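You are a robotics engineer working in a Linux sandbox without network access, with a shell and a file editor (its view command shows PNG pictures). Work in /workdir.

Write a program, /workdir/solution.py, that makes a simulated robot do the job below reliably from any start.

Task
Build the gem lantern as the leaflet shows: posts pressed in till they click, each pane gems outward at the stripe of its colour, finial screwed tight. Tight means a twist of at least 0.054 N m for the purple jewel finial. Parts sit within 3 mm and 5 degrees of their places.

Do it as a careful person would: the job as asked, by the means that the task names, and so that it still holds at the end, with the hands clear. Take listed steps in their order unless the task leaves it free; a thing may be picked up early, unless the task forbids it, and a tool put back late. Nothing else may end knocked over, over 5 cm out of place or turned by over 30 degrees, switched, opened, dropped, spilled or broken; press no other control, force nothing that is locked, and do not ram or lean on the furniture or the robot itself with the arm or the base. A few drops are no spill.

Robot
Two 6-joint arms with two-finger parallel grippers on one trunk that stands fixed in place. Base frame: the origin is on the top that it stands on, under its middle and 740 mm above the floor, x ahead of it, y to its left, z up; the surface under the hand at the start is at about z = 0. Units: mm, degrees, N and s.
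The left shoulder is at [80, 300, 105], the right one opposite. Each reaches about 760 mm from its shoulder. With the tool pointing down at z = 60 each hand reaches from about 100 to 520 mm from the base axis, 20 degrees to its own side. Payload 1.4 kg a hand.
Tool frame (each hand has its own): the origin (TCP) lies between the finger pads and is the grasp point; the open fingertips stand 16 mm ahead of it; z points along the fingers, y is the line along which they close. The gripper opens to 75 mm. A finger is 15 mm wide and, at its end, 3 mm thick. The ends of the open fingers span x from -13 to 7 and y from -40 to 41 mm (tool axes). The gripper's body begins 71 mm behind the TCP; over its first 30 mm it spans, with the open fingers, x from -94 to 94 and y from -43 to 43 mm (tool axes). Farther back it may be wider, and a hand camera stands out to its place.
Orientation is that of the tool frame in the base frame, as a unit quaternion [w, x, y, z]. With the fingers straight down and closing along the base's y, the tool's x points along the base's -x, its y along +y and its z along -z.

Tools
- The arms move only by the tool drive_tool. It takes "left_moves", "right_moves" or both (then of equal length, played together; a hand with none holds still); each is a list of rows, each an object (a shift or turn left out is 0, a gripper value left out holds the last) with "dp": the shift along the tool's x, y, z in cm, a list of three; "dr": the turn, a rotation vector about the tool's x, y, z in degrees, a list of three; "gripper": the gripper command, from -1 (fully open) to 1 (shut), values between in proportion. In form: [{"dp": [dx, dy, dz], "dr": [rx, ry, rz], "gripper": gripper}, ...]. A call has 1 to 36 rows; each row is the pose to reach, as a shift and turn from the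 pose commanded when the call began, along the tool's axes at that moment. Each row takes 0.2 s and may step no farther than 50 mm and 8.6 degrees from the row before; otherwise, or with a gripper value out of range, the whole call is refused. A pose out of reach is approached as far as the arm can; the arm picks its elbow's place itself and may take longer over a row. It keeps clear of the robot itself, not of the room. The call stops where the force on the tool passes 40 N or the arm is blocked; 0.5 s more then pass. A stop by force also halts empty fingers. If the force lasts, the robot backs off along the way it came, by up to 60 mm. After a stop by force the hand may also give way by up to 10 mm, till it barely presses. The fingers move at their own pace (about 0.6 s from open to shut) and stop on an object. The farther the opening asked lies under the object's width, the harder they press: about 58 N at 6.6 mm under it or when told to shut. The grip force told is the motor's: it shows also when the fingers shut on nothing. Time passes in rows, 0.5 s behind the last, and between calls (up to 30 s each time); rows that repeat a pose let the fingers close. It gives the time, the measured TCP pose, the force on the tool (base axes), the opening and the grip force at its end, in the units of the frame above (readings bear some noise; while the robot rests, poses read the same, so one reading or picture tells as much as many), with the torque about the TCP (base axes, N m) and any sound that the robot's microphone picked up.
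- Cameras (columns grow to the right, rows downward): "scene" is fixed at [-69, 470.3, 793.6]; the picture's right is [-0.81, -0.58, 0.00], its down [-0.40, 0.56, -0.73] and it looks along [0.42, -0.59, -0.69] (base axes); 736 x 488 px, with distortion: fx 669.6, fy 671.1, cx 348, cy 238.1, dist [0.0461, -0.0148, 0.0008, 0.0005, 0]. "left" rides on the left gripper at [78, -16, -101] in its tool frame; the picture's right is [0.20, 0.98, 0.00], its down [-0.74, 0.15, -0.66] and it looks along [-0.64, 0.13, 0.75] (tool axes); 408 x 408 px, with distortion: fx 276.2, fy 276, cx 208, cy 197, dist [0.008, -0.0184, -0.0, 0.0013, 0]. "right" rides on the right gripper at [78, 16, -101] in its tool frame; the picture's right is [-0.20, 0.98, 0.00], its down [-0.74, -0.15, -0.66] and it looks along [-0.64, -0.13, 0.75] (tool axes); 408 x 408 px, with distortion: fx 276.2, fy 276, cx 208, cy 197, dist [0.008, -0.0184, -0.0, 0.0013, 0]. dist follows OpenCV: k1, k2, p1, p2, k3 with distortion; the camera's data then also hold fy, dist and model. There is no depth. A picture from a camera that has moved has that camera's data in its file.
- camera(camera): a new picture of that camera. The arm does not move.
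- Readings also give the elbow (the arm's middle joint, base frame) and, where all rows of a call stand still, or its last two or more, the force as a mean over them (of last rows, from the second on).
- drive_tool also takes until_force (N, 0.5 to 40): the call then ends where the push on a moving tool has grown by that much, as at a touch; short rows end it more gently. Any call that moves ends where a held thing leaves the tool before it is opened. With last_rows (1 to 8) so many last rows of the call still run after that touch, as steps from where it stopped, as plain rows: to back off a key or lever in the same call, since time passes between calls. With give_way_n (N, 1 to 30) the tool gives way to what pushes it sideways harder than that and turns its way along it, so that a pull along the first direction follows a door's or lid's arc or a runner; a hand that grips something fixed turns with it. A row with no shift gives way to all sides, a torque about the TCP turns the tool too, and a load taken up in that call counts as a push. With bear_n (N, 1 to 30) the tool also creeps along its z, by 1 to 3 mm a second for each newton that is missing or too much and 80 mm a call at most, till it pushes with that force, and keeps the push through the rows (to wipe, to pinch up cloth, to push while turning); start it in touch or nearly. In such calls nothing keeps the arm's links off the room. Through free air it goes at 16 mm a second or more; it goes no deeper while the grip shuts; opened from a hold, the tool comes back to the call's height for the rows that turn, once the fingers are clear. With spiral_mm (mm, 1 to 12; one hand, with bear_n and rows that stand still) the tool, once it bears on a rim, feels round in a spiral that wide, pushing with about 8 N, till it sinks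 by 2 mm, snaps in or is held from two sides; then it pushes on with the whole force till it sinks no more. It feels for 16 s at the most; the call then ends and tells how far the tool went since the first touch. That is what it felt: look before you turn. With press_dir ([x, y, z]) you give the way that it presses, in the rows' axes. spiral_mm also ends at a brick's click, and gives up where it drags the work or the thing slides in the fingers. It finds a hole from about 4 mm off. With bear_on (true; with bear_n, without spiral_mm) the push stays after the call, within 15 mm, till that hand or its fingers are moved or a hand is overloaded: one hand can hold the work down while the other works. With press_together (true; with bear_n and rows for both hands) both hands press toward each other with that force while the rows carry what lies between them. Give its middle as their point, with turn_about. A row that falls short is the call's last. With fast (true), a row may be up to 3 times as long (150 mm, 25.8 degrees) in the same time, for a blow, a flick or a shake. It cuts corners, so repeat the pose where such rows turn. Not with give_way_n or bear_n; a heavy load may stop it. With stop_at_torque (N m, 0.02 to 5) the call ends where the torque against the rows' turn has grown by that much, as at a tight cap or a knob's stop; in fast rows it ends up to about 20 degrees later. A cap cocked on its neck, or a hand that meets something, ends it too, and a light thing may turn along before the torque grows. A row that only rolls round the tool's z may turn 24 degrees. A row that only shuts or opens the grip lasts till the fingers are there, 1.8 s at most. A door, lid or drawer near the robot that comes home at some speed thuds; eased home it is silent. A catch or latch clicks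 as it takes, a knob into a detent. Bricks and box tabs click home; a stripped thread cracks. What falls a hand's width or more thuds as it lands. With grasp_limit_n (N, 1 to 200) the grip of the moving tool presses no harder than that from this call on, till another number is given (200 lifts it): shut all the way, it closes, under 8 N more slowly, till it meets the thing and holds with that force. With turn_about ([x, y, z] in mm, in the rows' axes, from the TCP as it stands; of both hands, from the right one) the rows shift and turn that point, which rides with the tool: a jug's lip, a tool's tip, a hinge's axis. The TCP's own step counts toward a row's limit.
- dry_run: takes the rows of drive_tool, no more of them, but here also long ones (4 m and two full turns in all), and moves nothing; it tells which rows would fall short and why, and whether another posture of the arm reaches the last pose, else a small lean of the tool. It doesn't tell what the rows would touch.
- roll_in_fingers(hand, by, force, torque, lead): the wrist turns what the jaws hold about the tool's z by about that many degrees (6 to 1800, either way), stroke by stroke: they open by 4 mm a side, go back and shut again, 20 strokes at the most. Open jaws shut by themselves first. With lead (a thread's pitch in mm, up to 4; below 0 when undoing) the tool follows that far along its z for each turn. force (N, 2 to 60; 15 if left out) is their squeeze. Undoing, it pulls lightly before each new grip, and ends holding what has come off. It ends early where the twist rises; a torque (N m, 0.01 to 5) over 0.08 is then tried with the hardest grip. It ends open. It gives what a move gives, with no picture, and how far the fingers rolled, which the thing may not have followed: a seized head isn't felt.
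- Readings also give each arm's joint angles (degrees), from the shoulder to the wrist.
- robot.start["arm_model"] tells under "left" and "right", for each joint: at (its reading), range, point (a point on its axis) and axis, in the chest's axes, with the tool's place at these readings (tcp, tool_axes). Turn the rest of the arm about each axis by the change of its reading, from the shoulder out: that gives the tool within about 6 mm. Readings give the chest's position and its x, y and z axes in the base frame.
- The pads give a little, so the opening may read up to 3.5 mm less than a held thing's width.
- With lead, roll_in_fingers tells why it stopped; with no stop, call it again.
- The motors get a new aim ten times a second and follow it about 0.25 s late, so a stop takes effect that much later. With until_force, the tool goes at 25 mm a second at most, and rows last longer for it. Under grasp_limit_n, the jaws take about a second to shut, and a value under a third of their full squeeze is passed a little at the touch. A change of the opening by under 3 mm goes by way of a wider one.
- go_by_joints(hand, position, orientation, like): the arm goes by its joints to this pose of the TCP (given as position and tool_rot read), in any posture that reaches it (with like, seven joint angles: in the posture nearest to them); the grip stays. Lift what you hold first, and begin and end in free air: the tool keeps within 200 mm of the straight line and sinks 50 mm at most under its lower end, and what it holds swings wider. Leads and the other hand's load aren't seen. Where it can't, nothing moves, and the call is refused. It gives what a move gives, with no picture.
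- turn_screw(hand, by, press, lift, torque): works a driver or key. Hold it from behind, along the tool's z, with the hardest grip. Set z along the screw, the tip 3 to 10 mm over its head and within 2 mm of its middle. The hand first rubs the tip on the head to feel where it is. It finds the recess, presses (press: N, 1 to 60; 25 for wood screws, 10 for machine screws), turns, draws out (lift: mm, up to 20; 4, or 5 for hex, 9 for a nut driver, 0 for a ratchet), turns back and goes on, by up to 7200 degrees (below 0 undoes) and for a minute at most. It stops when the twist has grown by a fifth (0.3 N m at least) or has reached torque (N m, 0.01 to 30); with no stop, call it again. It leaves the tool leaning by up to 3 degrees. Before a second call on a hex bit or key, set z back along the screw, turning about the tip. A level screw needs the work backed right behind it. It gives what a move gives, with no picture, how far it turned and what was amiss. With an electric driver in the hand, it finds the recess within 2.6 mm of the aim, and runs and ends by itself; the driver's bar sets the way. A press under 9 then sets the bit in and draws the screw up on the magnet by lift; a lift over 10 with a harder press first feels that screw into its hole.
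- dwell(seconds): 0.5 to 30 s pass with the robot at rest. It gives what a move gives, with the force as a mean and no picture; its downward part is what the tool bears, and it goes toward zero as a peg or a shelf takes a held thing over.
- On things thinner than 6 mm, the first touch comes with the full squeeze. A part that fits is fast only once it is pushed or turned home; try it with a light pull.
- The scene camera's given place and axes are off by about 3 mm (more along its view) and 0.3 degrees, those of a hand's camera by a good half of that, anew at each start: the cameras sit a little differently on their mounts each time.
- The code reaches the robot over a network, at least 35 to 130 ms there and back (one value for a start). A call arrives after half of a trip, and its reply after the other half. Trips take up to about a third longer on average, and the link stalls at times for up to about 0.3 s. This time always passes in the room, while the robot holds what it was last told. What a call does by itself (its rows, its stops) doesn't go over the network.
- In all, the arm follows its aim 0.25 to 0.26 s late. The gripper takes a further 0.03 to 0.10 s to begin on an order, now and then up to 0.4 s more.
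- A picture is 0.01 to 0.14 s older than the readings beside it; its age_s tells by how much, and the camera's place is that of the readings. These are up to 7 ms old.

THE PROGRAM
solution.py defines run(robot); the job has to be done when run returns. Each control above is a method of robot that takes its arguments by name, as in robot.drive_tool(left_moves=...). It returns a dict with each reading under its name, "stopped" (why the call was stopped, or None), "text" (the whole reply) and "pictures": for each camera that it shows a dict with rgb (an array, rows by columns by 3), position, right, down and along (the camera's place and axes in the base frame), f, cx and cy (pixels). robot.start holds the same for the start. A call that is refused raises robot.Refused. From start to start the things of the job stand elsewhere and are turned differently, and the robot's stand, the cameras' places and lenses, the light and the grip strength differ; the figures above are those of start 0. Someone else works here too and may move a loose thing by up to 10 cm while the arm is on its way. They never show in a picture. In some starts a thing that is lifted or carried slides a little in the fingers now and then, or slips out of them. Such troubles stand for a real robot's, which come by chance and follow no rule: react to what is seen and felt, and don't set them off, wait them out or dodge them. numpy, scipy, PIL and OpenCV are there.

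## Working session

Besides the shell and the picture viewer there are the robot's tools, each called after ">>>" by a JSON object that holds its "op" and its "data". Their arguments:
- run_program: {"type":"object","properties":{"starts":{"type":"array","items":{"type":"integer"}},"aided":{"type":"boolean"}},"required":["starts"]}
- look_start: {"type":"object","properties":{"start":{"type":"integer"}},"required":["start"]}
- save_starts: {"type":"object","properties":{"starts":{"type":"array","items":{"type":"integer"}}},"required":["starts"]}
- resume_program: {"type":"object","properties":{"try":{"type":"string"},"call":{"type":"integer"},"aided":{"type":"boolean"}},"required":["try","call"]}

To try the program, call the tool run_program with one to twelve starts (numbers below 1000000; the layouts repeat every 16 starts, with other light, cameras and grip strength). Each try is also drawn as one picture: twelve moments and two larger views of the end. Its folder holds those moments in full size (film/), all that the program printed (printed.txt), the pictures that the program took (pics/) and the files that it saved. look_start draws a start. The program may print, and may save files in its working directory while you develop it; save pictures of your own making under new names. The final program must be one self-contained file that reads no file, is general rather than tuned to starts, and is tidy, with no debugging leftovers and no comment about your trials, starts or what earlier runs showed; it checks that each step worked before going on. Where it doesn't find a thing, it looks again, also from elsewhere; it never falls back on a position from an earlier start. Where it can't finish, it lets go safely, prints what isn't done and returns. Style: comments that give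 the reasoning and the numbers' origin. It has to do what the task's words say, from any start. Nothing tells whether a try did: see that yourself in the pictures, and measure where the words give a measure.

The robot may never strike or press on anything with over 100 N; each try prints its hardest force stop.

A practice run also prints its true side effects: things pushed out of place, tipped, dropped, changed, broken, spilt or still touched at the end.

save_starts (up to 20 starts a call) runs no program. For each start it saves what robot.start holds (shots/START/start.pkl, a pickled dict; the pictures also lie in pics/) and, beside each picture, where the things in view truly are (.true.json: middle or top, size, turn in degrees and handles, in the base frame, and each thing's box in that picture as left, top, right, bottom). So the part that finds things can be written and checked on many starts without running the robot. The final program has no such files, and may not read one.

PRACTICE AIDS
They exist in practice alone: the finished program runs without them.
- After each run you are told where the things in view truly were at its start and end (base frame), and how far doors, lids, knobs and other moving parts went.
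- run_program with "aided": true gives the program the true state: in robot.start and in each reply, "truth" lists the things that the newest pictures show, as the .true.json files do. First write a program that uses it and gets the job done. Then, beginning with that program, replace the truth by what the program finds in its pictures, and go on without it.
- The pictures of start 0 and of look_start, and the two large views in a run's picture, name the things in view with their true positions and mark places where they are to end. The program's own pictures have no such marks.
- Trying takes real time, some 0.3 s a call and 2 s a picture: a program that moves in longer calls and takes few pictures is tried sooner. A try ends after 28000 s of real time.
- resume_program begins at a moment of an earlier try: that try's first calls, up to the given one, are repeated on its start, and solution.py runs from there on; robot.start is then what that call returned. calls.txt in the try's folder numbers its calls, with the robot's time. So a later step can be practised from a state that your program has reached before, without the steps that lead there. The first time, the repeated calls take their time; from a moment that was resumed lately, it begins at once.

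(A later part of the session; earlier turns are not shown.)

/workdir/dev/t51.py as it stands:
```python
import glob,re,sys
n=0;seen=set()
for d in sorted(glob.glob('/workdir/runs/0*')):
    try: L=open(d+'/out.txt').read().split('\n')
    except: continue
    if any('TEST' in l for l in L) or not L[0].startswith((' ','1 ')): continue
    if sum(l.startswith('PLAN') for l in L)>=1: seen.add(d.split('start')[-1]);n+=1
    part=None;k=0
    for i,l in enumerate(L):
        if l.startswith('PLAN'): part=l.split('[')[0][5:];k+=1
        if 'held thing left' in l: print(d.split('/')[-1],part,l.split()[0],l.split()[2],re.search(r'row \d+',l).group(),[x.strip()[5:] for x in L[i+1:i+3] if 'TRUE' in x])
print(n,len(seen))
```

```bash
cd /workdir && cat src/75_scout.py
```

```text
DOUBTFUL, CLEAR = 7, 14  # merits: fits to grain, shadows or the leaflet's drawings reach about 8


class Scout:
    """Looks: gets its bearings, finds the parts and measures them from close by."""

    def __init__(self, world, arms):
        self.world, self.arms = world, arms

    def viewpoint(self, hand, points, distance, swing, ignore=None):
        """The cost and the joint angles of a hand's best view of some points.

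        The tool points at the first from about this distance, `swing` degrees round from the
        arm's side.
        """
        world = self.world
        toward = points[0] - at(world.links(hand)[0])
        yaws, pitches, extra = grid(np.arange(-90, 91, 15), np.arange(-30, 61, 10), (0, 40, 90, 150))
        poses = hold(points[0], np.degrees(np.arctan2(toward[1], toward[0])) + yaws, pitches)
        at(poses)[:] -= (distance + extra)[:, None] * poses[:, :3, 2]
        joints = world.joints_for(hand, poses)
        cost = np.abs(yaws - swing) / 30 + np.abs(pitches) / 25 + extra / 30
        # Parts that are not found yet stand up to 75 mm high.
        usable = np.flatnonzero((joint_room(joints) > 4) & (at(poses)[:, 2] > 100))
        if len(usable):
            gaps = Obstacles(world, hand, other_parked=True).hand_gaps(joints[usable], FULL_OPEN)
            usable = usable[gaps.min(1) > min(distance / 4, 39)]
        if not len(usable):
            return np.inf, None
        others = [(part.shape, world.pose(part)) for part in world.known() if part is not ignore]
        for point in points:
            cost[usable] += 3 * (cast(others, point, at(poses[usable] @ world.mount[hand]) - point)[0] < 1)
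        best = usable[cost[usable].argmin()]
        return cost[best], joints[best]

    def look_at(self, points, distance, swing=0, ignore=None, hands=HANDS):
        """A picture by the hand that gets the best view, or None if neither gets one."""
        options = {hand: self.viewpoint(hand, points, distance, swing, ignore) for hand in hands}
        ways = {hand: norm(points[0] - at(self.world.tool(hand))) for hand in hands}
        for hand in sorted(hands, key=lambda hand: options[hand][0] + ways[hand] / 400):
            if options[hand][1] is not None:
                self.arms[OTHER[hand]].park()
                path = self.arms[hand].route(options[hand][1], FULL_OPEN)
                if path is not None:
                    self.arms[hand].follow(path, FULL_OPEN)
                    return self.world.look(hand)
        return None

    def close_ups(self, part, pose):
        """Pictures from two or three sides of a place where a part may be."""
        points = [carry(pose, part.shape.middle), carry(pose, [0, 0, 3])]
        for swing in (-45, 45, 0):
            picture = self.look_at(points, 90, swing, part)
            if picture:
                yield picture

    def sweep(self):
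        """Pictures of the whole table, with the raised arms swung to ever other sides."""
        for heading in (ASIDE, 35, -75):
            for arm in self.arms.values():
                arm.park(heading)
            yield self.world.snap("scene")

    def survey(self, near):
        """Pictures by the hands of one stretch of the table after another."""
        xs, ys = grid((-170, 0, 170), range(-450, 401, 170))
        for point in sorted(np.c_[xs, ys, np.full(len(xs), 25.0)], key=lambda point: norm(point - near)):
            picture = self.look_at([point], 200)
            if picture:
                yield picture

    def get_bearings(self):
        """Finds the board and what stands on it, and learns the errors of both arms there."""
        world = self.world
        found = self.find_board(Picture("scene", world.robot.start["pictures"]["scene"]))
        for hand, arm in self.arms.items():
            start = world.joints[hand]
            arm.follow(joint_path([start, raised(start, 20), TUCKED])[0], FULL_OPEN)
        if not found:
            self.find_elbow_room()
            if not any(map(self.find_board, self.sweep())):
                raise Stuck("the plinth is nowhere to be seen on its board")
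        self.check_plinth()
        world.plinth.built = True
        self.find_leaflet()
        views = [view for hand in HANDS for view in self.calibrate(hand)]
        hues = unit([sum(face_hue(view, pose) for view in views) for pose in HOLDERS])
        self.fill_holders(max(itertools.permutations(STRIPE_YAW), key=lambda colours: np.sum(
            hues * unit([PAINT_TONE[PAINTS.index(colour + " gems"), 1:] for colour in colours]))))

    def find_elbow_room(self):
        """Learns about how far off the side wall is, from where the hand next to it sees the plinth.

        Until then that arm can't be swung out of the scene camera's way.
        """
        world, arm = self.world, self.arms["right"]
        arm.follow(joint_path([TUCKED, LOOKOUT])[0])
        picture = world.snap(arm.hand)
        rough = plinth_in(picture, world.camera(picture))
        arm.follow(joint_path([LOOKOUT, TUCKED])[0])
        if rough is not None:  # 6 degrees of error at the wrist put it up to 40 mm wrong
            world.stand = shift(-rough[0, 3], -rough[1, 3] - 40, 0) @ world.stand

    def find_board(self, picture):
        """Tells whether a picture shows the plinth on its board, and sets the frame by them."""
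        world = self.world
        for part in world.known():
            world.forget(part)
        rough = plinth_in(picture, world.camera(picture))
        if rough is None:
            return False
        home, before = shift(0, 0, PLINTH_TOP), world.belief()
        world.stand = home @ inv(rough) @ world.stand
        world.put(world.plinth, home, [12, 12, 0, 0, 0, 3])
        world.measure(picture, world.plinth)
        world.stand = home @ inv(world.pose(world.plinth)) @ world.stand
        world.put(world.plinth, home, [0.3, 0.3, 0, 0, 0, 0.1])
        # Posts and panes are expected in the board's rack and holders; each is looked at before it
        # is taken.
        for post, y in zip(world.posts, RACK_Y):
            world.put(post, shift(RACK_X, y, RACK_TOP), [0.7, 0.7, 0.1, 0.3, 0.3, 1.5])
        self.fill_holders(STRIPE_YAW)
        if all((world.measure(picture, part) or 0) > 0.65 for part in (world.plinth, None)):
            return True
        world.return_to(before)
        return False

    def calibrate(self, hand):
        """Views of the plinth from several sides, and of the panes, teach the world an arm's errors.

        If the plinth was moved meanwhile, they have taught it wrong ones.
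        """
        world = self.world
        panes = np.array([HOLDER_X, SIDE[hand] * 250, 60])
        for _ in range(3):
            before, middle, views = world.belief(), at(world.pose(world.plinth)), []
            for point, distance, swing in ((middle, 220, 0), (middle, 150, 50), (middle, 130, -50),
                                           (panes, 170, 0)):
                picture = self.look_at([point], distance, swing, world.plinth, [hand])
                views += [world.view(picture)] if picture else []
            self.arms[hand].park()
            views.append(world.view(world.look("scene")))
            if not world.plinth_gone and norm(at(world.pose(world.plinth)) - middle) < 3:
                return views
            world.return_to(before)
            self.check_plinth()
        raise Stuck(f"the {hand} hand's pictures don't agree with the scene's")

    def fill_holders(self, colours):
        for colour, pose in zip(colours, HOLDERS):
            self.world.put(self.world.panes[colour], pose, [1, 1, 0.1, 0.1, 1.5, 0.7])

    def find_leaflet(self):
        """The leaflet stands somewhere behind the board, within reach of the wrists."""
        best = Fit(0, 0, shift(BOARD_X[1] + 20, 0, 0), None)
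        for picture in self.sweep():
            view = self.world.view(picture)
            best = ranked([best, *(fit(view, LEAFLET, shift(x, y, 0), spread_of(15, 20, 0, 0, 0, 5))
                                   for x, y in zip(*grid((200, 255), range(-150, 151, 50))))])[0]
            if best.share > 0.65:
                break
        self.world.put(self.world.leaflet, best.pose, np.zeros(6))

    def check_plinth(self):
        """Makes sure where the plinth is; whatever stands on it goes along. Returns the picture."""
        world = self.world
        picture = world.look("scene")
        if not world.plinth_gone:
            return picture
        last = world.pose(world.plinth)
        for picture in self.sweep():
            before, tries = world.belief(), []
            for x, y, yaw in zip(*grid(range(-100, 101, 25), range(-100, 101, 25), (0, -25, 25))):
                if np.hypot(x, y) < 115:
                    world.put(world.plinth, shift(x, y, 0) @ last @ yawed(yaw), [10, 10, 1, 1, 1, 10])
                    tries.append((world.measure(picture, world.plinth) or 0, world.pose(world.plinth)))
                    world.return_to(before)
            share, pose = max(tries, key=lambda one: one[0])
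            if share > 0.75:
                world.put(world.plinth, pose, [1.5, 1.5, 1, 1, 1, 1])
                return world.look("scene")
        raise Stuck("the plinth is nowhere to be seen")

    def check_loose_parts(self, needed):
        """Makes sure where the parts are that lie about: somebody may have moved one."""
        world = self.world
        picture = self.check_plinth()
        loose = [part for part in (world.roof, world.candle, world.finial)
                 if not part.built and not part.base]
        for part in loose:
            if part in world.known():
                share = world.track(picture, part)
                if share is not None and share < 0.4:
                    part.hint = spot_of(world, part)
                    world.forget(part)
        for part in dict.fromkeys([*loose, needed]):
            if part not in world.known():
                self.find(part)
                part.hint = None

    def sightings_in(self, picture, part):
        """Fits that may be a part, the best first."""
        view = self.world.view(picture)
        fits = [fits_at(view, part, patch)[0] for patch in patches_in(view, part, self.world.stand[0, 3])]
        return ranked(one for one in fits if one.merit > DOUBTFUL and one.share > 0.62)

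    def sightings(self, part, near):
        """Clear sightings in the scene's pictures, then doubtful ones, then those of the hands."""
        doubtful = []
        for picture in self.sweep():
            fits = self.sightings_in(picture, part)
            doubtful += fits
            yield from (one for one in fits if one.merit > CLEAR)
        yield from ranked(doubtful)
        for picture in self.survey(near):
            yield from self.sightings_in(picture, part)

    def find(self, part):
        """Searches for a part, at its hint first. Each place is examined twice at the most."""
        near = np.zeros(3)
        if part.hint:
            pose = self.world.pose(part.hint.base) @ part.hint.pose
            if self.confirm(part, pose, part.hint.base):
                return
            near = at(pose)
        tried = []
        for sighting in self.sightings(part, near):
            place = carry(sighting.pose, part.shape.bulk)
            if sum(norm(place - old) < 25 for old in tried) < 1 + (sighting.merit > CLEAR):
                tried.append(place)
                if self.examine(part, sighting.pose):
                    return
        raise Stuck(f"the {part.name} is nowhere to be seen")

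    def confirm(self, part, pose, base):
        """Tells whether a part is at about a pose after all, and believes so if it is."""
        world = self.world
        world.put(part, pose, [2, 2, 2, 2, 2, 5], base)
        shares = []
        for picture in self.close_ups(part, pose):
            shares += filter(None, [world.track(picture, part)])
            if len(shares) == 2 or min(shares, default=1) < 0.45:
                break
        if shares and np.mean(shares) > 0.66:
            return True
        world.forget(part)
        return False

    def examine(self, part, rough):
        """Works out from close by whether a part is there and how it lies; believes so if it is.

        A fit counts once another view bears it out. That one may show only half of the edges, as
        glossy faces take on the colour of what they mirror.
        """
        world = self.world
        place, fits = carry(rough, part.shape.bulk), []
        for picture in self.close_ups(part, rough):
            view = world.view(picture)
            pairs = [(old, refit(view, part.shape, old)) for old in fits[:12]]
            if pairs:
                old, new = max(pairs, key=lambda pair: pair[0].merit + pair[1].merit)
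                if old.merit + new.merit > 2 * CLEAR and all(
                        one.merit > DOUBTFUL and one.share > 0.5 for one in (old, new)):
                    world.put(part, new.pose, [1.5, 1.5, 1, 2, 2, 4])
                    return True
            patches = [patch for patch in patches_in(view, part, world.stand[0, 3])
                       if 8 < norm((patch - place)[:2]) < 40]
            for patch in (place, *patches[:1]):
                fits = ranked(fits + fits_at(view, part, patch))
        return False
```

```bash
cd /workdir/dev && python t51.py 2>&1 | tail -30; sed -n 60,125p ../src/20_shapes.py
```

```text
018_start11 roof  305 hover>travel>follow row 8 ['black lantern roof [ 193. -254.   38.] 166.0 5']
025_start70 post 2  102 seat_post>hover>travel>follow row 13 []
027_start100 finial  343 seat_finial>hover>travel>follow row 11 ['purple jewel finial [ -26. -280.   25.] 175.0 0']
027_start99 post 3  205 put_back>hover>travel>follow row 13 []
028_start48 roof  324 hover>travel>follow row 8 ['black lantern roof [ -72. -233.   40.] -38.0 0']
035_start291 yellow pane  280 seat_pane>hover>travel>follow row 11 ['yellow gem pane [ 30. 210.  11.] -67.0 90']
037_start129 finial  352 seat_finial>hover>travel>follow row 13 ['purple jewel finial [  45. -208.   25.] 100.0 0']
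76 71
        self.middle = (self.corners.min(0) + self.corners.max(0)) / 2
        self.bulk = solids[0].middle * UP  # the middle of the main piece, for shapes round z
        rows = []
        for number, solid in enumerate(solids):
            for start, end, first, second in solid.edges:
                length = norm(end - start)
                count = int(np.clip(length / 2.5, 1, 40))
                line = len(rows)
                rows += [(*(start + (end - start) * (i + 0.5) / count), *unit(end - start), *first,
                          *second, length / count, number, line) for i in range(count)]
        rows = np.array(rows)
        self.point, self.along, self.first, self.second = np.split(rows[:, :12], 4, axis=1)
        self.spacing = rows[:, 12]
        self.solid, self.line = rows[:, 13:].T.astype(int)


QUARTERS = [yawed(90 * k) for k in range(4)]
BOARD_TOP, PLINTH_TOP, RACK_TOP, HOLDER_TOP = 9.0, 33.0, 26.0, 31.0
BOARD_X, BOARD_Y = (-95.0, 165.0), (-400.0, 400.0)
WALL_X, WALL_Y = 465.0, -570.0  # the table stands in a corner; 5 mm short of its edges there
SOCKET, POST_HEIGHT, TENON, RECESS_DEPTH = 45.0, 100.0, 12.0, 8.0
PANE_EDGE, PANE_HEIGHT = 39.4, 98.0
# The board's frame has its origin on the table under the plinth's middle; x points to the blue
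# stripe and y to the yellow one.
STRIPE_YAW = {"blue": 0, "yellow": 90, "red": 180, "green": -90}
RACK_X, RACK_Y = -50.0, (165.0, 215.0, 265.0, 315.0)
HOLDER_X, HOLDER_Y = 95.3, (310.0, 190.0, -190.0, -310.0)
HOLDERS = [shift(HOLDER_X, y, BOARD_TOP) @ yawed(180) @ about(1, 1.5) for y in HOLDER_Y]


def board_shape():
    """The board with the posts' rack and the two slotted blocks of each pane's holder."""
    solids = [block(BOARD_X, BOARD_Y, (0, BOARD_TOP), "wood"),
              block((RACK_X - 16, RACK_X + 16), (145.5, 334.5), (BOARD_TOP, RACK_TOP), "brown")]
    for y, side in itertools.product(HOLDER_Y, (-1, 1)):
        solids.append(block((HOLDER_X - 11.7, HOLDER_X + 11.7), (y + 30.5 * side, y + 44.5 * side),
                            (BOARD_TOP, HOLDER_TOP), "brown"))
    return Shape(solids)


def plinth_shape():
    """Origin at the middle of the top. Stripes and sockets are drawn as thin layers."""
    solids = [block((-66, 66), (-66, 66), (BOARD_TOP - PLINTH_TOP, 0), "black")]
    for colour, yaw in STRIPE_YAW.items():
        solids.append(block((50.2, 63.7), (-30.1, 30.1), (-1, 0.1), colour, yawed(yaw)))
        solids.append(block((39.5, 50.5), (39.5, 50.5), (-1, 0.1), "hole", yawed(yaw)))
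    return Shape(solids)


def post_shape():
    """Origin at the shoulder. Four ribs form the grooves, which open into funnels at the top."""
    rib = [(x, y, z) for *span, z in ((2.2, 9, 0), (2.2, 9, 95.2), (4.1, 7.85, POST_HEIGHT))
           for x in span for y in span]
    return Shape([Solid(carry(quarter, rib), "black") for quarter in QUARTERS]
                 + [lathe(4, [(4.6, 0), (4.6, POST_HEIGHT)], "black"),
                    lathe(4, [(4.9, -TENON), (4.9, 0)], "black")])


def pane_shape(colour):
    """Origin at the middle of the lower edge; the gems face +x."""
    return Shape([block((-1.5, 1.5), (-PANE_EDGE, PANE_EDGE), (0, PANE_HEIGHT), "white"),
                  block((1.4, 1.7), (-30, 30), (2.3, 95), colour + " gems")])


BOARD = board_shape()
PLINTH = plinth_shape()
```

>>> {"op": "run_program", "data": {"starts": [70,140,141,142,143,147,148,149,150,151], "aided": true}}

```text
start 70: the program ran to its end; ended at 887 s after 447 calls; force stops 0; side effects: none; picture: runs/040_start70/film.png
truly, at the start (base frame, mm): battery candle middle [406.0, -172.0, 38.0], turned 97.0 degrees; blue gem pane middle [353.0, 455.0, 58.0], turned -90.0 degrees; yellow gem pane middle [353.0, 335.0, 58.0], turned -90.0 degrees; green gem pane middle [353.0, -45.0, 58.0], turned -90.0 degrees; red gem pane middle [353.0, -165.0, 58.0], turned -90.0 degrees; black lantern roof middle [243.0, -51.0, 40.0], turned -107.0 degrees; grooved corner post middle [210.0, 460.0, 70.0], turned -90.0 degrees; grooved corner post middle [210.0, 410.0, 70.0], turned -90.0 degrees; grooved corner post middle [210.0, 360.0, 70.0], turned -90.0 degrees; grooved corner post middle [210.0, 310.0, 70.0], turned -90.0 degrees; purple jewel finial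 middle [243.0, -247.0, 25.0], turned -46.0 degrees; pink t-shirt middle [264.0, 685.0, 36.0], its own corners (two of the hem, then the upper outer ends) [[257.0, 749.0, 5.0], [244.0, 717.0, 6.0], [283.0, 607.0, 5.0], [232.0, 763.0, 6.0]], the middle of its top edge [296.0, 744.0, 37.0], 20% lying open; white washing basket middle [365.0, 690.0, 30.0], turned -90.0 degrees; yellow t-shirt middle [508.0, 685.0, 36.0], its own corners (two of the hem, then the upper outer ends) [[501.0, 749.0, 5.0], [488.0, 717.0, 6.0], [527.0, 607.0, 5.0], [476.0, 763.0, 6.0]], the middle of its top edge [540.0, 744.0, 37.0], 20% lying open; black lantern plinth middle [260.0, 145.0, 21.0], turned -90.0 degrees; lantern project board middle [295.0, 145.0, 16.0], turned -90.0 degrees
truly, at the end (base frame, mm): green gem pane middle [260.0, 99.0, 82.0], turned 1.0 degrees; red gem pane middle [214.0, 145.0, 82.0], turned -90.0 degrees; black lantern roof middle [259.0, 145.0, 156.0], turned -90.0 degrees; grooved corner post middle [214.0, 190.0, 77.0], turned -180.0 degrees; grooved corner post middle [215.0, 100.0, 77.0], turned -180.0 degrees; grooved corner post middle [305.0, 100.0, 77.0], turned -90.0 degrees; purple jewel finial middle [259.0, 145.0, 195.0], turned 24.0 degrees; black lantern plinth middle [259.0, 145.0, 21.0], turned -90.0 degrees; lantern project board middle [295.0, 145.0, 16.0], turned -90.0 degrees
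445 The finial bears a twist of 0.17 N m
447 Done: the lantern is built
calls 447 real 988 cpu 59

start 140: the program ran to its end; ended at 42 s after 15 calls; force stops 0; side effects: none; picture: runs/040_start140/film.png
truly, at the start (base frame, mm): battery candle middle [227.0, 153.0, 38.0], turned -175.0 degrees; blue gem pane middle [403.0, 355.0, 58.0], turned -90.0 degrees; yellow gem pane middle [403.0, 235.0, 58.0], turned -90.0 degrees; green gem pane middle [403.0, -145.0, 58.0], turned -90.0 degrees; red gem pane middle [403.0, -265.0, 58.0], turned -90.0 degrees; black lantern roof middle [260.0, -177.0, 40.0], turned -79.0 degrees; grooved corner post middle [260.0, 360.0, 70.0], turned -90.0 degrees; grooved corner post middle [260.0, 310.0, 70.0], turned -90.0 degrees; grooved corner post middle [260.0, 260.0, 70.0], turned -90.0 degrees; grooved corner post middle [260.0, 210.0, 70.0], turned -90.0 degrees; purple jewel finial middle [310.0, -366.0, 16.0], turned -127.0 degrees; lantern project board middle [345.0, 45.0, 16.0], turned -90.0 degrees; black lantern plinth middle [310.0, 45.0, 21.0], turned -90.0 degrees; pink t-shirt middle [314.0, 585.0, 36.0], its own corners (two of the hem, then the upper outer ends) [[307.0, 649.0, 5.0], [294.0, 617.0, 6.0], [333.0, 507.0, 5.0], [282.0, 663.0, 6.0]], the middle of its top edge [346.0, 644.0, 37.0], 20% lying open; white washing basket middle [415.0, 590.0, 30.0], turned -90.0 degrees; gem lantern leaflet middle [630.0, -14.0, 133.0], turned -88.0 degrees
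truly, at the end (base frame, mm): battery candle middle [227.0, 153.0, 38.0], turned -175.0 degrees; blue gem pane middle [403.0, 355.0, 58.0], turned -90.0 degrees; yellow gem pane middle [403.0, 235.0, 58.0], turned -90.0 degrees; green gem pane middle [403.0, -145.0, 58.0], turned -90.0 degrees; red gem pane middle [403.0, -265.0, 58.0], turned -90.0 degrees; black lantern roof middle [260.0, -177.0, 40.0], turned -79.0 degrees; grooved corner post middle [260.0, 360.0, 70.0], turned -90.0 degrees; grooved corner post middle [260.0, 310.0, 70.0], turned -90.0 degrees; grooved corner post middle [260.0, 260.0, 70.0], turned -90.0 degrees; grooved corner post middle [260.0, 210.0, 70.0], turned -90.0 degrees; purple jewel finial middle [310.0, -366.0, 16.0], turned -127.0 degrees; pink t-shirt middle [314.0, 585.0, 36.0], its own corners (two of the hem, then the upper outer ends) [[307.0, 649.0, 5.0], [294.0, 617.0, 6.0], [333.0, 507.0, 5.0], [282.0, 663.0, 6.0]], the middle of its top edge [346.0, 644.0, 37.0], 20% lying open; white washing basket middle [415.0, 590.0, 30.0], turned -90.0 degrees
14 Gave up: the plinth is nowhere to be seen on its board
15 Not done: plinth, candle, post 1, post 2, post 3, post 4, blue pane, yellow pane, red pane, green pane, roof, finial
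calls 15 real 40 cpu 6

start 141: the program ran to its end; ended at 1013 s after 494 calls; force stops 0; side effects: none; picture: runs/040_start141/film.png
truly, at the start (base frame, mm): battery candle middle [234.0, -187.0, 38.0], turned 142.0 degrees; blue gem pane middle [403.0, 255.0, 58.0], turned -90.0 degrees; yellow gem pane middle [403.0, 135.0, 58.0], turned -90.0 degrees; green gem pane middle [403.0, -245.0, 58.0], turned -90.0 degrees; red gem pane middle [403.0, -365.0, 58.0], turned -90.0 degrees; black lantern roof middle [239.0, -346.0, 40.0], turned 17.0 degrees; grooved corner post middle [260.0, 260.0, 70.0], turned -90.0 degrees; grooved corner post middle [260.0, 210.0, 70.0], turned -90.0 degrees; grooved corner post middle [260.0, 160.0, 70.0], turned -90.0 degrees; grooved corner post middle [260.0, 110.0, 70.0], turned -90.0 degrees; purple jewel finial middle [303.0, -501.0, 16.0], turned 171.0 degrees; white washing basket middle [415.0, 490.0, 30.0], turned -90.0 degrees; pink t-shirt middle [314.0, 485.0, 36.0], its own corners (two of the hem, then the upper outer ends) [[307.0, 549.0, 5.0], [294.0, 517.0, 6.0], [333.0, 407.0, 5.0], [282.0, 563.0, 6.0]], the middle of its top edge [346.0, 544.0, 37.0], 20% lying open; yellow t-shirt middle [558.0, 485.0, 36.0], its own corners (two of the hem, then the upper outer ends) [[551.0, 549.0, 5.0], [538.0, 517.0, 6.0], [577.0, 407.0, 5.0], [526.0, 563.0, 6.0]], the middle of its top edge [590.0, 544.0, 37.0], 20% lying open; black lantern plinth middle [310.0, -55.0, 21.0], turned -90.0 degrees; lantern project board middle [345.0, -55.0, 16.0], turned -90.0 degrees
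truly, at the end (base frame, mm): battery candle middle [311.0, -55.0, 54.0], turned 143.0 degrees; blue gem pane middle [356.0, -56.0, 82.0], turned 90.0 degrees; yellow gem pane middle [310.0, -9.0, 82.0], turned 180.0 degrees; green gem pane middle [311.0, -101.0, 82.0], turned 0.0 degrees; red gem pane middle [264.0, -55.0, 82.0], turned -90.0 degrees; black lantern roof middle [310.0, -55.0, 156.0], turned 179.0 degrees; grooved corner post middle [265.0, -10.0, 77.0], turned 180.0 degrees; grooved corner post middle [355.0, -10.0, 77.0], turned -91.0 degrees; grooved corner post middle [265.0, -100.0, 77.0], turned 179.0 degrees; grooved corner post middle [355.0, -100.0, 77.0], turned 0.0 degrees; purple jewel finial middle [310.0, -55.0, 195.0], turned 49.0 degrees; pink t-shirt middle [314.0, 485.0, 36.0], its own corners (two of the hem, then the upper outer ends) [[307.0, 549.0, 5.0], [294.0, 517.0, 6.0], [333.0, 407.0, 5.0], [282.0, 563.0, 6.0]], the middle of its top edge [346.0, 544.0, 37.0], 20% lying open; white washing basket middle [415.0, 490.0, 30.0], turned -90.0 degrees; black lantern plinth middle [310.0, -55.0, 21.0], turned -90.0 degrees
335 Lost the roof; looking for it
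492 The finial bears a twist of 0.15 N m
494 Done: the lantern is built
calls 494 real 1088 cpu 85

start 142: the program ran to its end; ended at 1045 s after 502 calls; force stops 0; side effects: none; picture: runs/040_start142/film.png
truly, at the start (base frame, mm): battery candle middle [89.0, -108.0, 29.0], turned 103.0 degrees; blue gem pane middle [403.0, 205.0, 58.0], turned -90.0 degrees; yellow gem pane middle [403.0, 85.0, 58.0], turned -90.0 degrees; green gem pane middle [403.0, -295.0, 58.0], turned -90.0 degrees; red gem pane middle [403.0, -415.0, 58.0], turned -90.0 degrees; black lantern roof middle [196.0, -378.0, 38.0], turned 91.0 degrees; grooved corner post middle [260.0, 210.0, 70.0], turned -90.0 degrees; grooved corner post middle [260.0, 160.0, 70.0], turned -90.0 degrees; grooved corner post middle [260.0, 110.0, 70.0], turned -90.0 degrees; grooved corner post middle [260.0, 60.0, 70.0], turned -90.0 degrees; purple jewel finial middle [369.0, -458.0, 25.0], turned 124.0 degrees; white washing basket middle [415.0, 440.0, 30.0], turned -90.0 degrees; pink t-shirt middle [314.0, 435.0, 36.0], its own corners (two of the hem, then the upper outer ends) [[307.0, 499.0, 5.0], [294.0, 467.0, 6.0], [333.0, 357.0, 5.0], [282.0, 513.0, 6.0]], the middle of its top edge [346.0, 494.0, 37.0], 20% lying open; yellow t-shirt middle [558.0, 435.0, 36.0], its own corners (two of the hem, then the upper outer ends) [[551.0, 499.0, 5.0], [538.0, 467.0, 6.0], [577.0, 357.0, 5.0], [526.0, 513.0, 6.0]], the middle of its top edge [590.0, 494.0, 37.0], 20% lying open; black lantern plinth middle [310.0, -105.0, 21.0], turned -90.0 degrees; lantern project board middle [345.0, -105.0, 16.0], turned -90.0 degrees
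truly, at the end (base frame, mm): blue gem pane middle [355.0, -105.0, 82.0], turned 90.0 degrees; yellow gem pane middle [309.0, -58.0, 82.0], turned -180.0 degrees; green gem pane middle [309.0, -151.0, 82.0], turned 0.0 degrees; red gem pane middle [263.0, -105.0, 82.0], turned -91.0 degrees; black lantern roof middle [309.0, -105.0, 156.0], turned -1.0 degrees; grooved corner post middle [264.0, -60.0, 77.0], turned 179.0 degrees; grooved corner post middle [354.0, -59.0, 77.0], turned -91.0 degrees; grooved corner post middle [264.0, -150.0, 77.0], turned 180.0 degrees; grooved corner post middle [354.0, -149.0, 77.0], turned -180.0 degrees; purple jewel finial middle [309.0, -105.0, 195.0], turned 142.0 degrees; pink t-shirt middle [314.0, 435.0, 36.0], its own corners (two of the hem, then the upper outer ends) [[307.0, 499.0, 5.0], [294.0, 467.0, 6.0], [333.0, 357.0, 5.0], [282.0, 513.0, 6.0]], the middle of its top edge [346.0, 494.0, 37.0], 20% lying open; white washing basket middle [415.0, 440.0, 30.0], turned -90.0 degrees; black lantern plinth middle [309.0, -105.0, 21.0], turned -90.0 degrees
500 The finial bears a twist of 0.16 N m
502 Done: the lantern is built
calls 502 real 1143 cpu 86

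start 143: the program ran to its end; ended at 938 s after 455 calls; force stops 0; side effects: none; picture: runs/040_start143/film.png
truly, at the start (base frame, mm): battery candle middle [424.0, -312.0, 38.0], turned -104.0 degrees; blue gem pane middle [403.0, 105.0, 58.0], turned -90.0 degrees; yellow gem pane middle [403.0, -15.0, 58.0], turned -90.0 degrees; green gem pane middle [403.0, -395.0, 58.0], turned -90.0 degrees; red gem pane middle [403.0, -515.0, 58.0], turned -90.0 degrees; black lantern roof middle [187.0, -483.0, 38.0], turned 29.0 degrees; grooved corner post middle [260.0, 110.0, 70.0], turned -90.0 degrees; grooved corner post middle [260.0, 60.0, 70.0], turned -90.0 degrees; grooved corner post middle [260.0, 10.0, 70.0], turned -90.0 degrees; grooved corner post middle [260.0, -40.0, 70.0], turned -90.0 degrees; purple jewel finial middle [284.0, -618.0, 16.0], turned 165.0 degrees; white washing basket middle [415.0, 340.0, 30.0], turned -90.0 degrees; pink t-shirt middle [314.0, 335.0, 36.0], its own corners (two of the hem, then the upper outer ends) [[307.0, 399.0, 5.0], [294.0, 367.0, 6.0], [333.0, 257.0, 5.0], [282.0, 413.0, 6.0]], the middle of its top edge [346.0, 394.0, 37.0], 20% lying open; black lantern plinth middle [310.0, -205.0, 21.0], turned -90.0 degrees; lantern project board middle [345.0, -205.0, 16.0], turned -90.0 degrees; yellow t-shirt middle [558.0, 335.0, 36.0], its own corners (two of the hem, then the upper outer ends) [[551.0, 399.0, 5.0], [538.0, 367.0, 6.0], [577.0, 257.0, 5.0], [526.0, 413.0, 6.0]], the middle of its top edge [590.0, 394.0, 37.0], 20% lying open
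truly, at the end (base frame, mm): blue gem pane middle [356.0, -205.0, 82.0], turned 90.0 degrees; green gem pane middle [311.0, -251.0, 82.0], turned 0.0 degrees; black lantern roof middle [310.0, -205.0, 156.0], turned 179.0 degrees; grooved corner post middle [265.0, -160.0, 77.0], turned 0.0 degrees; grooved corner post middle [265.0, -250.0, 77.0], turned -90.0 degrees; grooved corner post middle [355.0, -250.0, 77.0], turned -89.0 degrees; purple jewel finial middle [310.0, -205.0, 195.0], turned -52.0 degrees; pink t-shirt middle [314.0, 335.0, 36.0], its own corners (two of the hem, then the upper outer ends) [[307.0, 399.0, 5.0], [294.0, 367.0, 6.0], [333.0, 257.0, 5.0], [282.0, 413.0, 6.0]], the middle of its top edge [346.0, 394.0, 37.0], 20% lying open; black lantern plinth middle [310.0, -205.0, 21.0], turned -90.0 degrees; white washing basket middle [415.0, 340.0, 30.0], turned -90.0 degrees; lantern project board middle [345.0, -205.0, 16.0], turned -90.0 degrees; yellow t-shirt middle [558.0, 335.0, 36.0], its own corners (two of the hem, then the upper outer ends) [[551.0, 399.0, 5.0], [538.0, 367.0, 6.0], [577.0, 257.0, 5.0], [526.0, 413.0, 6.0]], the middle of its top edge [590.0, 394.0, 37.0], 20% lying open
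453 The finial bears a twist of 0.17 N m
455 Done: the lantern is built
calls 455 real 993 cpu 63

start 147: the program ran to its end; ended at 1146 s after 540 calls; force stops 0; side effects: none; picture: runs/040_start147/film.png
truly, at the start (base frame, mm): battery candle middle [198.0, -141.0, 33.0], turned -179.0 degrees; blue gem pane middle [403.0, 205.0, 58.0], turned -90.0 degrees; yellow gem pane middle [403.0, 85.0, 58.0], turned -90.0 degrees; green gem pane middle [403.0, -295.0, 58.0], turned -90.0 degrees; red gem pane middle [403.0, -415.0, 58.0], turned -90.0 degrees; black lantern roof middle [194.0, -317.0, 38.0], turned -13.0 degrees; grooved corner post middle [260.0, 210.0, 70.0], turned -90.0 degrees; grooved corner post middle [260.0, 160.0, 70.0], turned -90.0 degrees; grooved corner post middle [260.0, 110.0, 70.0], turned -90.0 degrees; grooved corner post middle [260.0, 60.0, 70.0], turned -90.0 degrees; purple jewel finial middle [259.0, -582.0, 13.0], turned 2.0 degrees; white washing basket middle [415.0, 440.0, 30.0], turned -90.0 degrees; pink t-shirt middle [314.0, 435.0, 36.0], its own corners (two of the hem, then the upper outer ends) [[307.0, 499.0, 5.0], [294.0, 467.0, 6.0], [333.0, 357.0, 5.0], [282.0, 513.0, 6.0]], the middle of its top edge [346.0, 494.0, 37.0], 20% lying open; yellow t-shirt middle [558.0, 435.0, 36.0], its own corners (two of the hem, then the upper outer ends) [[551.0, 499.0, 5.0], [538.0, 467.0, 6.0], [577.0, 357.0, 5.0], [526.0, 513.0, 6.0]], the middle of its top edge [590.0, 494.0, 37.0], 20% lying open; black lantern plinth middle [310.0, -105.0, 21.0], turned -90.0 degrees; lantern project board middle [345.0, -105.0, 16.0], turned -90.0 degrees
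truly, at the end (base frame, mm): battery candle middle [310.0, -105.0, 54.0], turned -51.0 degrees; blue gem pane middle [356.0, -106.0, 82.0], turned 90.0 degrees; yellow gem pane middle [310.0, -59.0, 82.0], turned 180.0 degrees; green gem pane middle [309.0, -151.0, 82.0], turned 0.0 degrees; black lantern roof middle [309.0, -105.0, 156.0], turned -91.0 degrees; grooved corner post middle [265.0, -60.0, 77.0], turned 180.0 degrees; grooved corner post middle [355.0, -60.0, 77.0], turned -90.0 degrees; grooved corner post middle [264.0, -150.0, 77.0], turned 179.0 degrees; grooved corner post middle [354.0, -150.0, 77.0], turned 180.0 degrees; purple jewel finial middle [309.0, -105.0, 195.0], turned 66.0 degrees; pink t-shirt middle [314.0, 435.0, 36.0], its own corners (two of the hem, then the upper outer ends) [[307.0, 499.0, 5.0], [294.0, 467.0, 6.0], [333.0, 357.0, 5.0], [282.0, 513.0, 6.0]], the middle of its top edge [346.0, 494.0, 37.0], 20% lying open; white washing basket middle [415.0, 440.0, 30.0], turned -90.0 degrees; black lantern plinth middle [309.0, -105.0, 21.0], turned -90.0 degrees
538 The finial bears a twist of 0.21 N m
540 Done: the lantern is built
calls 540 real 1219 cpu 98

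start 148: the program ran to its end; ended at 873 s after 443 calls; force stops 0; side effects: none; picture: runs/040_start148/film.png
truly, at the start (base frame, mm): battery candle middle [334.0, -20.0, 38.0], turned -102.0 degrees; blue gem pane middle [403.0, 405.0, 58.0], turned -90.0 degrees; yellow gem pane middle [403.0, 285.0, 58.0], turned -90.0 degrees; green gem pane middle [403.0, -95.0, 58.0], turned -90.0 degrees; red gem pane middle [403.0, -215.0, 58.0], turned -90.0 degrees; black lantern roof middle [285.0, -150.0, 40.0], turned -90.0 degrees; grooved corner post middle [260.0, 410.0, 70.0], turned -90.0 degrees; grooved corner post middle [260.0, 360.0, 70.0], turned -90.0 degrees; grooved corner post middle [260.0, 310.0, 70.0], turned -90.0 degrees; grooved corner post middle [260.0, 260.0, 70.0], turned -90.0 degrees; purple jewel finial middle [230.0, -269.0, 25.0], turned 161.0 degrees; black lantern plinth middle [310.0, 95.0, 21.0], turned -90.0 degrees; lantern project board middle [345.0, 95.0, 16.0], turned -90.0 degrees; gem lantern leaflet middle [633.0, 200.0, 133.0], turned -97.0 degrees; white washing basket middle [415.0, 640.0, 30.0], turned -90.0 degrees; yellow t-shirt middle [558.0, 635.0, 36.0], its own corners (two of the hem, then the upper outer ends) [[551.0, 699.0, 5.0], [538.0, 667.0, 6.0], [577.0, 557.0, 5.0], [526.0, 713.0, 6.0]], the middle of its top edge [590.0, 694.0, 37.0], 20% lying open
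truly, at the end (base frame, mm): yellow gem pane middle [310.0, 141.0, 82.0], turned 180.0 degrees; red gem pane middle [264.0, 95.0, 82.0], turned -90.0 degrees; black lantern roof middle [310.0, 95.0, 156.0], turned -1.0 degrees; grooved corner post middle [265.0, 140.0, 77.0], turned -89.0 degrees; grooved corner post middle [355.0, 140.0, 77.0], turned -90.0 degrees; grooved corner post middle [265.0, 50.0, 77.0], turned 180.0 degrees; purple jewel finial middle [310.0, 95.0, 195.0], turned -67.0 degrees; black lantern plinth middle [310.0, 95.0, 21.0], turned -90.0 degrees; lantern project board middle [345.0, 95.0, 16.0], turned -90.0 degrees; white washing basket middle [415.0, 640.0, 30.0], turned -90.0 degrees
441 The finial bears a twist of 0.18 N m
443 Done: the lantern is built
calls 443 real 950 cpu 54

start 149: the program ran to its end; ended at 915 s after 436 calls; force stops 0; side effects: none; picture: runs/040_start149/film.png
truly, at the start (base frame, mm): battery candle middle [300.0, -109.0, 38.0], turned 178.0 degrees; blue gem pane middle [403.0, 355.0, 58.0], turned -90.0 degrees; yellow gem pane middle [403.0, 235.0, 58.0], turned -90.0 degrees; green gem pane middle [403.0, -145.0, 58.0], turned -90.0 degrees; red gem pane middle [403.0, -265.0, 58.0], turned -90.0 degrees; black lantern roof middle [277.0, -227.0, 40.0], turned 93.0 degrees; grooved corner post middle [260.0, 360.0, 70.0], turned -90.0 degrees; grooved corner post middle [260.0, 310.0, 70.0], turned -90.0 degrees; grooved corner post middle [260.0, 260.0, 70.0], turned -90.0 degrees; grooved corner post middle [260.0, 210.0, 70.0], turned -90.0 degrees; purple jewel finial middle [314.0, -338.0, 25.0], turned -116.0 degrees; lantern project board middle [345.0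, 45.0, 16.0], turned -90.0 degrees; black lantern plinth middle [310.0, 45.0, 21.0], turned -90.0 degrees; white washing basket middle [415.0, 590.0, 30.0], turned -90.0 degrees; pink t-shirt middle [314.0, 585.0, 36.0], its own corners (two of the hem, then the upper outer ends) [[307.0, 649.0, 5.0], [294.0, 617.0, 6.0], [333.0, 507.0, 5.0], [282.0, 663.0, 6.0]], the middle of its top edge [346.0, 644.0, 37.0], 20% lying open; gem lantern leaflet middle [614.0, 45.0, 133.0], turned -86.0 degrees
truly, at the end (base frame, mm): green gem pane middle [310.0, -1.0, 82.0], turned 0.0 degrees; red gem pane middle [264.0, 46.0, 82.0], turned -90.0 degrees; black lantern roof middle [310.0, 45.0, 156.0], turned -1.0 degrees; grooved corner post middle [265.0, 90.0, 77.0], turned -180.0 degrees; grooved corner post middle [265.0, 0.0, 77.0], turned 180.0 degrees; grooved corner post middle [355.0, 0.0, 77.0], turned -90.0 degrees; purple jewel finial middle [310.0, 45.0, 195.0], turned -6.0 degrees; pink t-shirt middle [314.0, 585.0, 36.0], its own corners (two of the hem, then the upper outer ends) [[307.0, 649.0, 5.0], [294.0, 617.0, 6.0], [333.0, 507.0, 5.0], [282.0, 663.0, 6.0]], the middle of its top edge [346.0, 644.0, 37.0], 20% lying open; white washing basket middle [415.0, 590.0, 30.0], turned -90.0 degrees
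434 The finial bears a twist of 0.15 N m
436 Done: the lantern is built
calls 436 real 1002 cpu 65

start 150: the program ran to its end; ended at 889 s after 441 calls; force stops 0; side effects: none; picture: runs/040_start150/film.png
truly, at the start (base frame, mm): battery candle middle [406.0, -172.0, 38.0], turned 97.0 degrees; blue gem pane middle [353.0, 455.0, 58.0], turned -90.0 degrees; yellow gem pane middle [353.0, 335.0, 58.0], turned -90.0 degrees; green gem pane middle [353.0, -45.0, 58.0], turned -90.0 degrees; red gem pane middle [353.0, -165.0, 58.0], turned -90.0 degrees; black lantern roof middle [243.0, -51.0, 40.0], turned -107.0 degrees; grooved corner post middle [210.0, 460.0, 70.0], turned -90.0 degrees; grooved corner post middle [210.0, 410.0, 70.0], turned -90.0 degrees; grooved corner post middle [210.0, 360.0, 70.0], turned -90.0 degrees; grooved corner post middle [210.0, 310.0, 70.0], turned -90.0 degrees; purple jewel finial middle [243.0, -247.0, 25.0], turned -46.0 degrees; pink t-shirt middle [264.0, 685.0, 36.0], its own corners (two of the hem, then the upper outer ends) [[257.0, 749.0, 5.0], [244.0, 717.0, 6.0], [283.0, 607.0, 5.0], [232.0, 763.0, 6.0]], the middle of its top edge [296.0, 744.0, 37.0], 20% lying open; white washing basket middle [365.0, 690.0, 30.0], turned -90.0 degrees; yellow t-shirt middle [508.0, 685.0, 36.0], its own corners (two of the hem, then the upper outer ends) [[501.0, 749.0, 5.0], [488.0, 717.0, 6.0], [527.0, 607.0, 5.0], [476.0, 763.0, 6.0]], the middle of its top edge [540.0, 744.0, 37.0], 20% lying open; black lantern plinth middle [260.0, 145.0, 21.0], turned -90.0 degrees; lantern project board middle [295.0, 145.0, 16.0], turned -90.0 degrees
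truly, at the end (base frame, mm): green gem pane middle [260.0, 100.0, 82.0], turned 0.0 degrees; red gem pane middle [214.0, 146.0, 82.0], turned -90.0 degrees; black lantern roof middle [260.0, 145.0, 156.0], turned -91.0 degrees; grooved corner post middle [215.0, 191.0, 77.0], turned -180.0 degrees; grooved corner post middle [215.0, 101.0, 77.0], turned 180.0 degrees; grooved corner post middle [305.0, 100.0, 77.0], turned -91.0 degrees; purple jewel finial middle [260.0, 145.0, 195.0], turned 8.0 degrees; black lantern plinth middle [260.0, 145.0, 21.0], turned -90.0 degrees; lantern project board middle [295.0, 145.0, 16.0], turned -90.0 degrees; pink t-shirt middle [264.0, 685.0, 36.0], its own corners (two of the hem, then the upper outer ends) [[257.0, 749.0, 5.0], [244.0, 717.0, 6.0], [283.0, 607.0, 5.0], [232.0, 763.0, 6.0]], the middle of its top edge [296.0, 744.0, 37.0], 20% lying open
300 Lost the finial; looking for it
439 The finial bears a twist of 0.21 N m
441 Done: the lantern is built
calls 441 real 996 cpu 59

start 151: the program ran to its end; ended at 1012 s after 489 calls; force stops 0; side effects: none; picture: runs/040_start151/film.png
truly, at the start (base frame, mm): battery candle middle [252.0, -677.0, 29.0], turned 60.0 degrees; blue gem pane middle [403.0, 105.0, 58.0], turned -90.0 degrees; yellow gem pane middle [403.0, -15.0, 58.0], turned -90.0 degrees; green gem pane middle [403.0, -395.0, 58.0], turned -90.0 degrees; red gem pane middle [403.0, -515.0, 58.0], turned -90.0 degrees; black lantern roof middle [196.0, -509.0, 38.0], turned -156.0 degrees; grooved corner post middle [260.0, 110.0, 70.0], turned -90.0 degrees; grooved corner post middle [260.0, 60.0, 70.0], turned -90.0 degrees; grooved corner post middle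 [260.0, 10.0, 70.0], turned -90.0 degrees; grooved corner post middle [260.0, -40.0, 70.0], turned -90.0 degrees; purple jewel finial middle [311.0, -569.0, 25.0], turned 45.0 degrees; white washing basket middle [415.0, 340.0, 30.0], turned -90.0 degrees; pink t-shirt middle [314.0, 335.0, 36.0], its own corners (two of the hem, then the upper outer ends) [[307.0, 399.0, 5.0], [294.0, 367.0, 6.0], [333.0, 257.0, 5.0], [282.0, 413.0, 6.0]], the middle of its top edge [346.0, 394.0, 37.0], 20% lying open; black lantern plinth middle [310.0, -205.0, 21.0], turned -90.0 degrees; lantern project board middle [345.0, -205.0, 16.0], turned -90.0 degrees; yellow t-shirt middle [558.0, 335.0, 36.0], its own corners (two of the hem, then the upper outer ends) [[551.0, 399.0, 5.0], [538.0, 367.0, 6.0], [577.0, 257.0, 5.0], [526.0, 413.0, 6.0]], the middle of its top edge [590.0, 394.0, 37.0], 20% lying open
truly, at the end (base frame, mm): blue gem pane middle [355.0, -206.0, 82.0], turned 89.0 degrees; red gem pane middle [263.0, -204.0, 82.0], turned -90.0 degrees; black lantern roof middle [309.0, -205.0, 156.0], turned -91.0 degrees; grooved corner post middle [265.0, -160.0, 77.0], turned 180.0 degrees; grooved corner post middle [355.0, -161.0, 77.0], turned 180.0 degrees; grooved corner post middle [264.0, -250.0, 77.0], turned 179.0 degrees; purple jewel finial middle [309.0, -205.0, 195.0], turned 83.0 degrees; pink t-shirt middle [314.0, 335.0, 36.0], its own corners (two of the hem, then the upper outer ends) [[307.0, 399.0, 5.0], [294.0, 367.0, 6.0], [333.0, 257.0, 5.0], [282.0, 413.0, 6.0]], the middle of its top edge [346.0, 394.0, 37.0], 20% lying open; white washing basket middle [415.0, 340.0, 30.0], turned -90.0 degrees; black lantern plinth middle [309.0, -205.0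, 21.0], turned -90.0 degrees; lantern project board middle [345.0, -205.0, 16.0], turned -90.0 degrees; yellow t-shirt middle [558.0, 335.0, 36.0], its own corners (two of the hem, then the upper outer ends) [[551.0, 399.0, 5.0], [538.0, 367.0, 6.0], [577.0, 257.0, 5.0], [526.0, 413.0, 6.0]], the middle of its top edge [590.0, 394.0, 37.0], 20% lying open
487 The finial bears a twist of 0.18 N m
489 Done: the lantern is built
calls 489 real 1081 cpu 75
```

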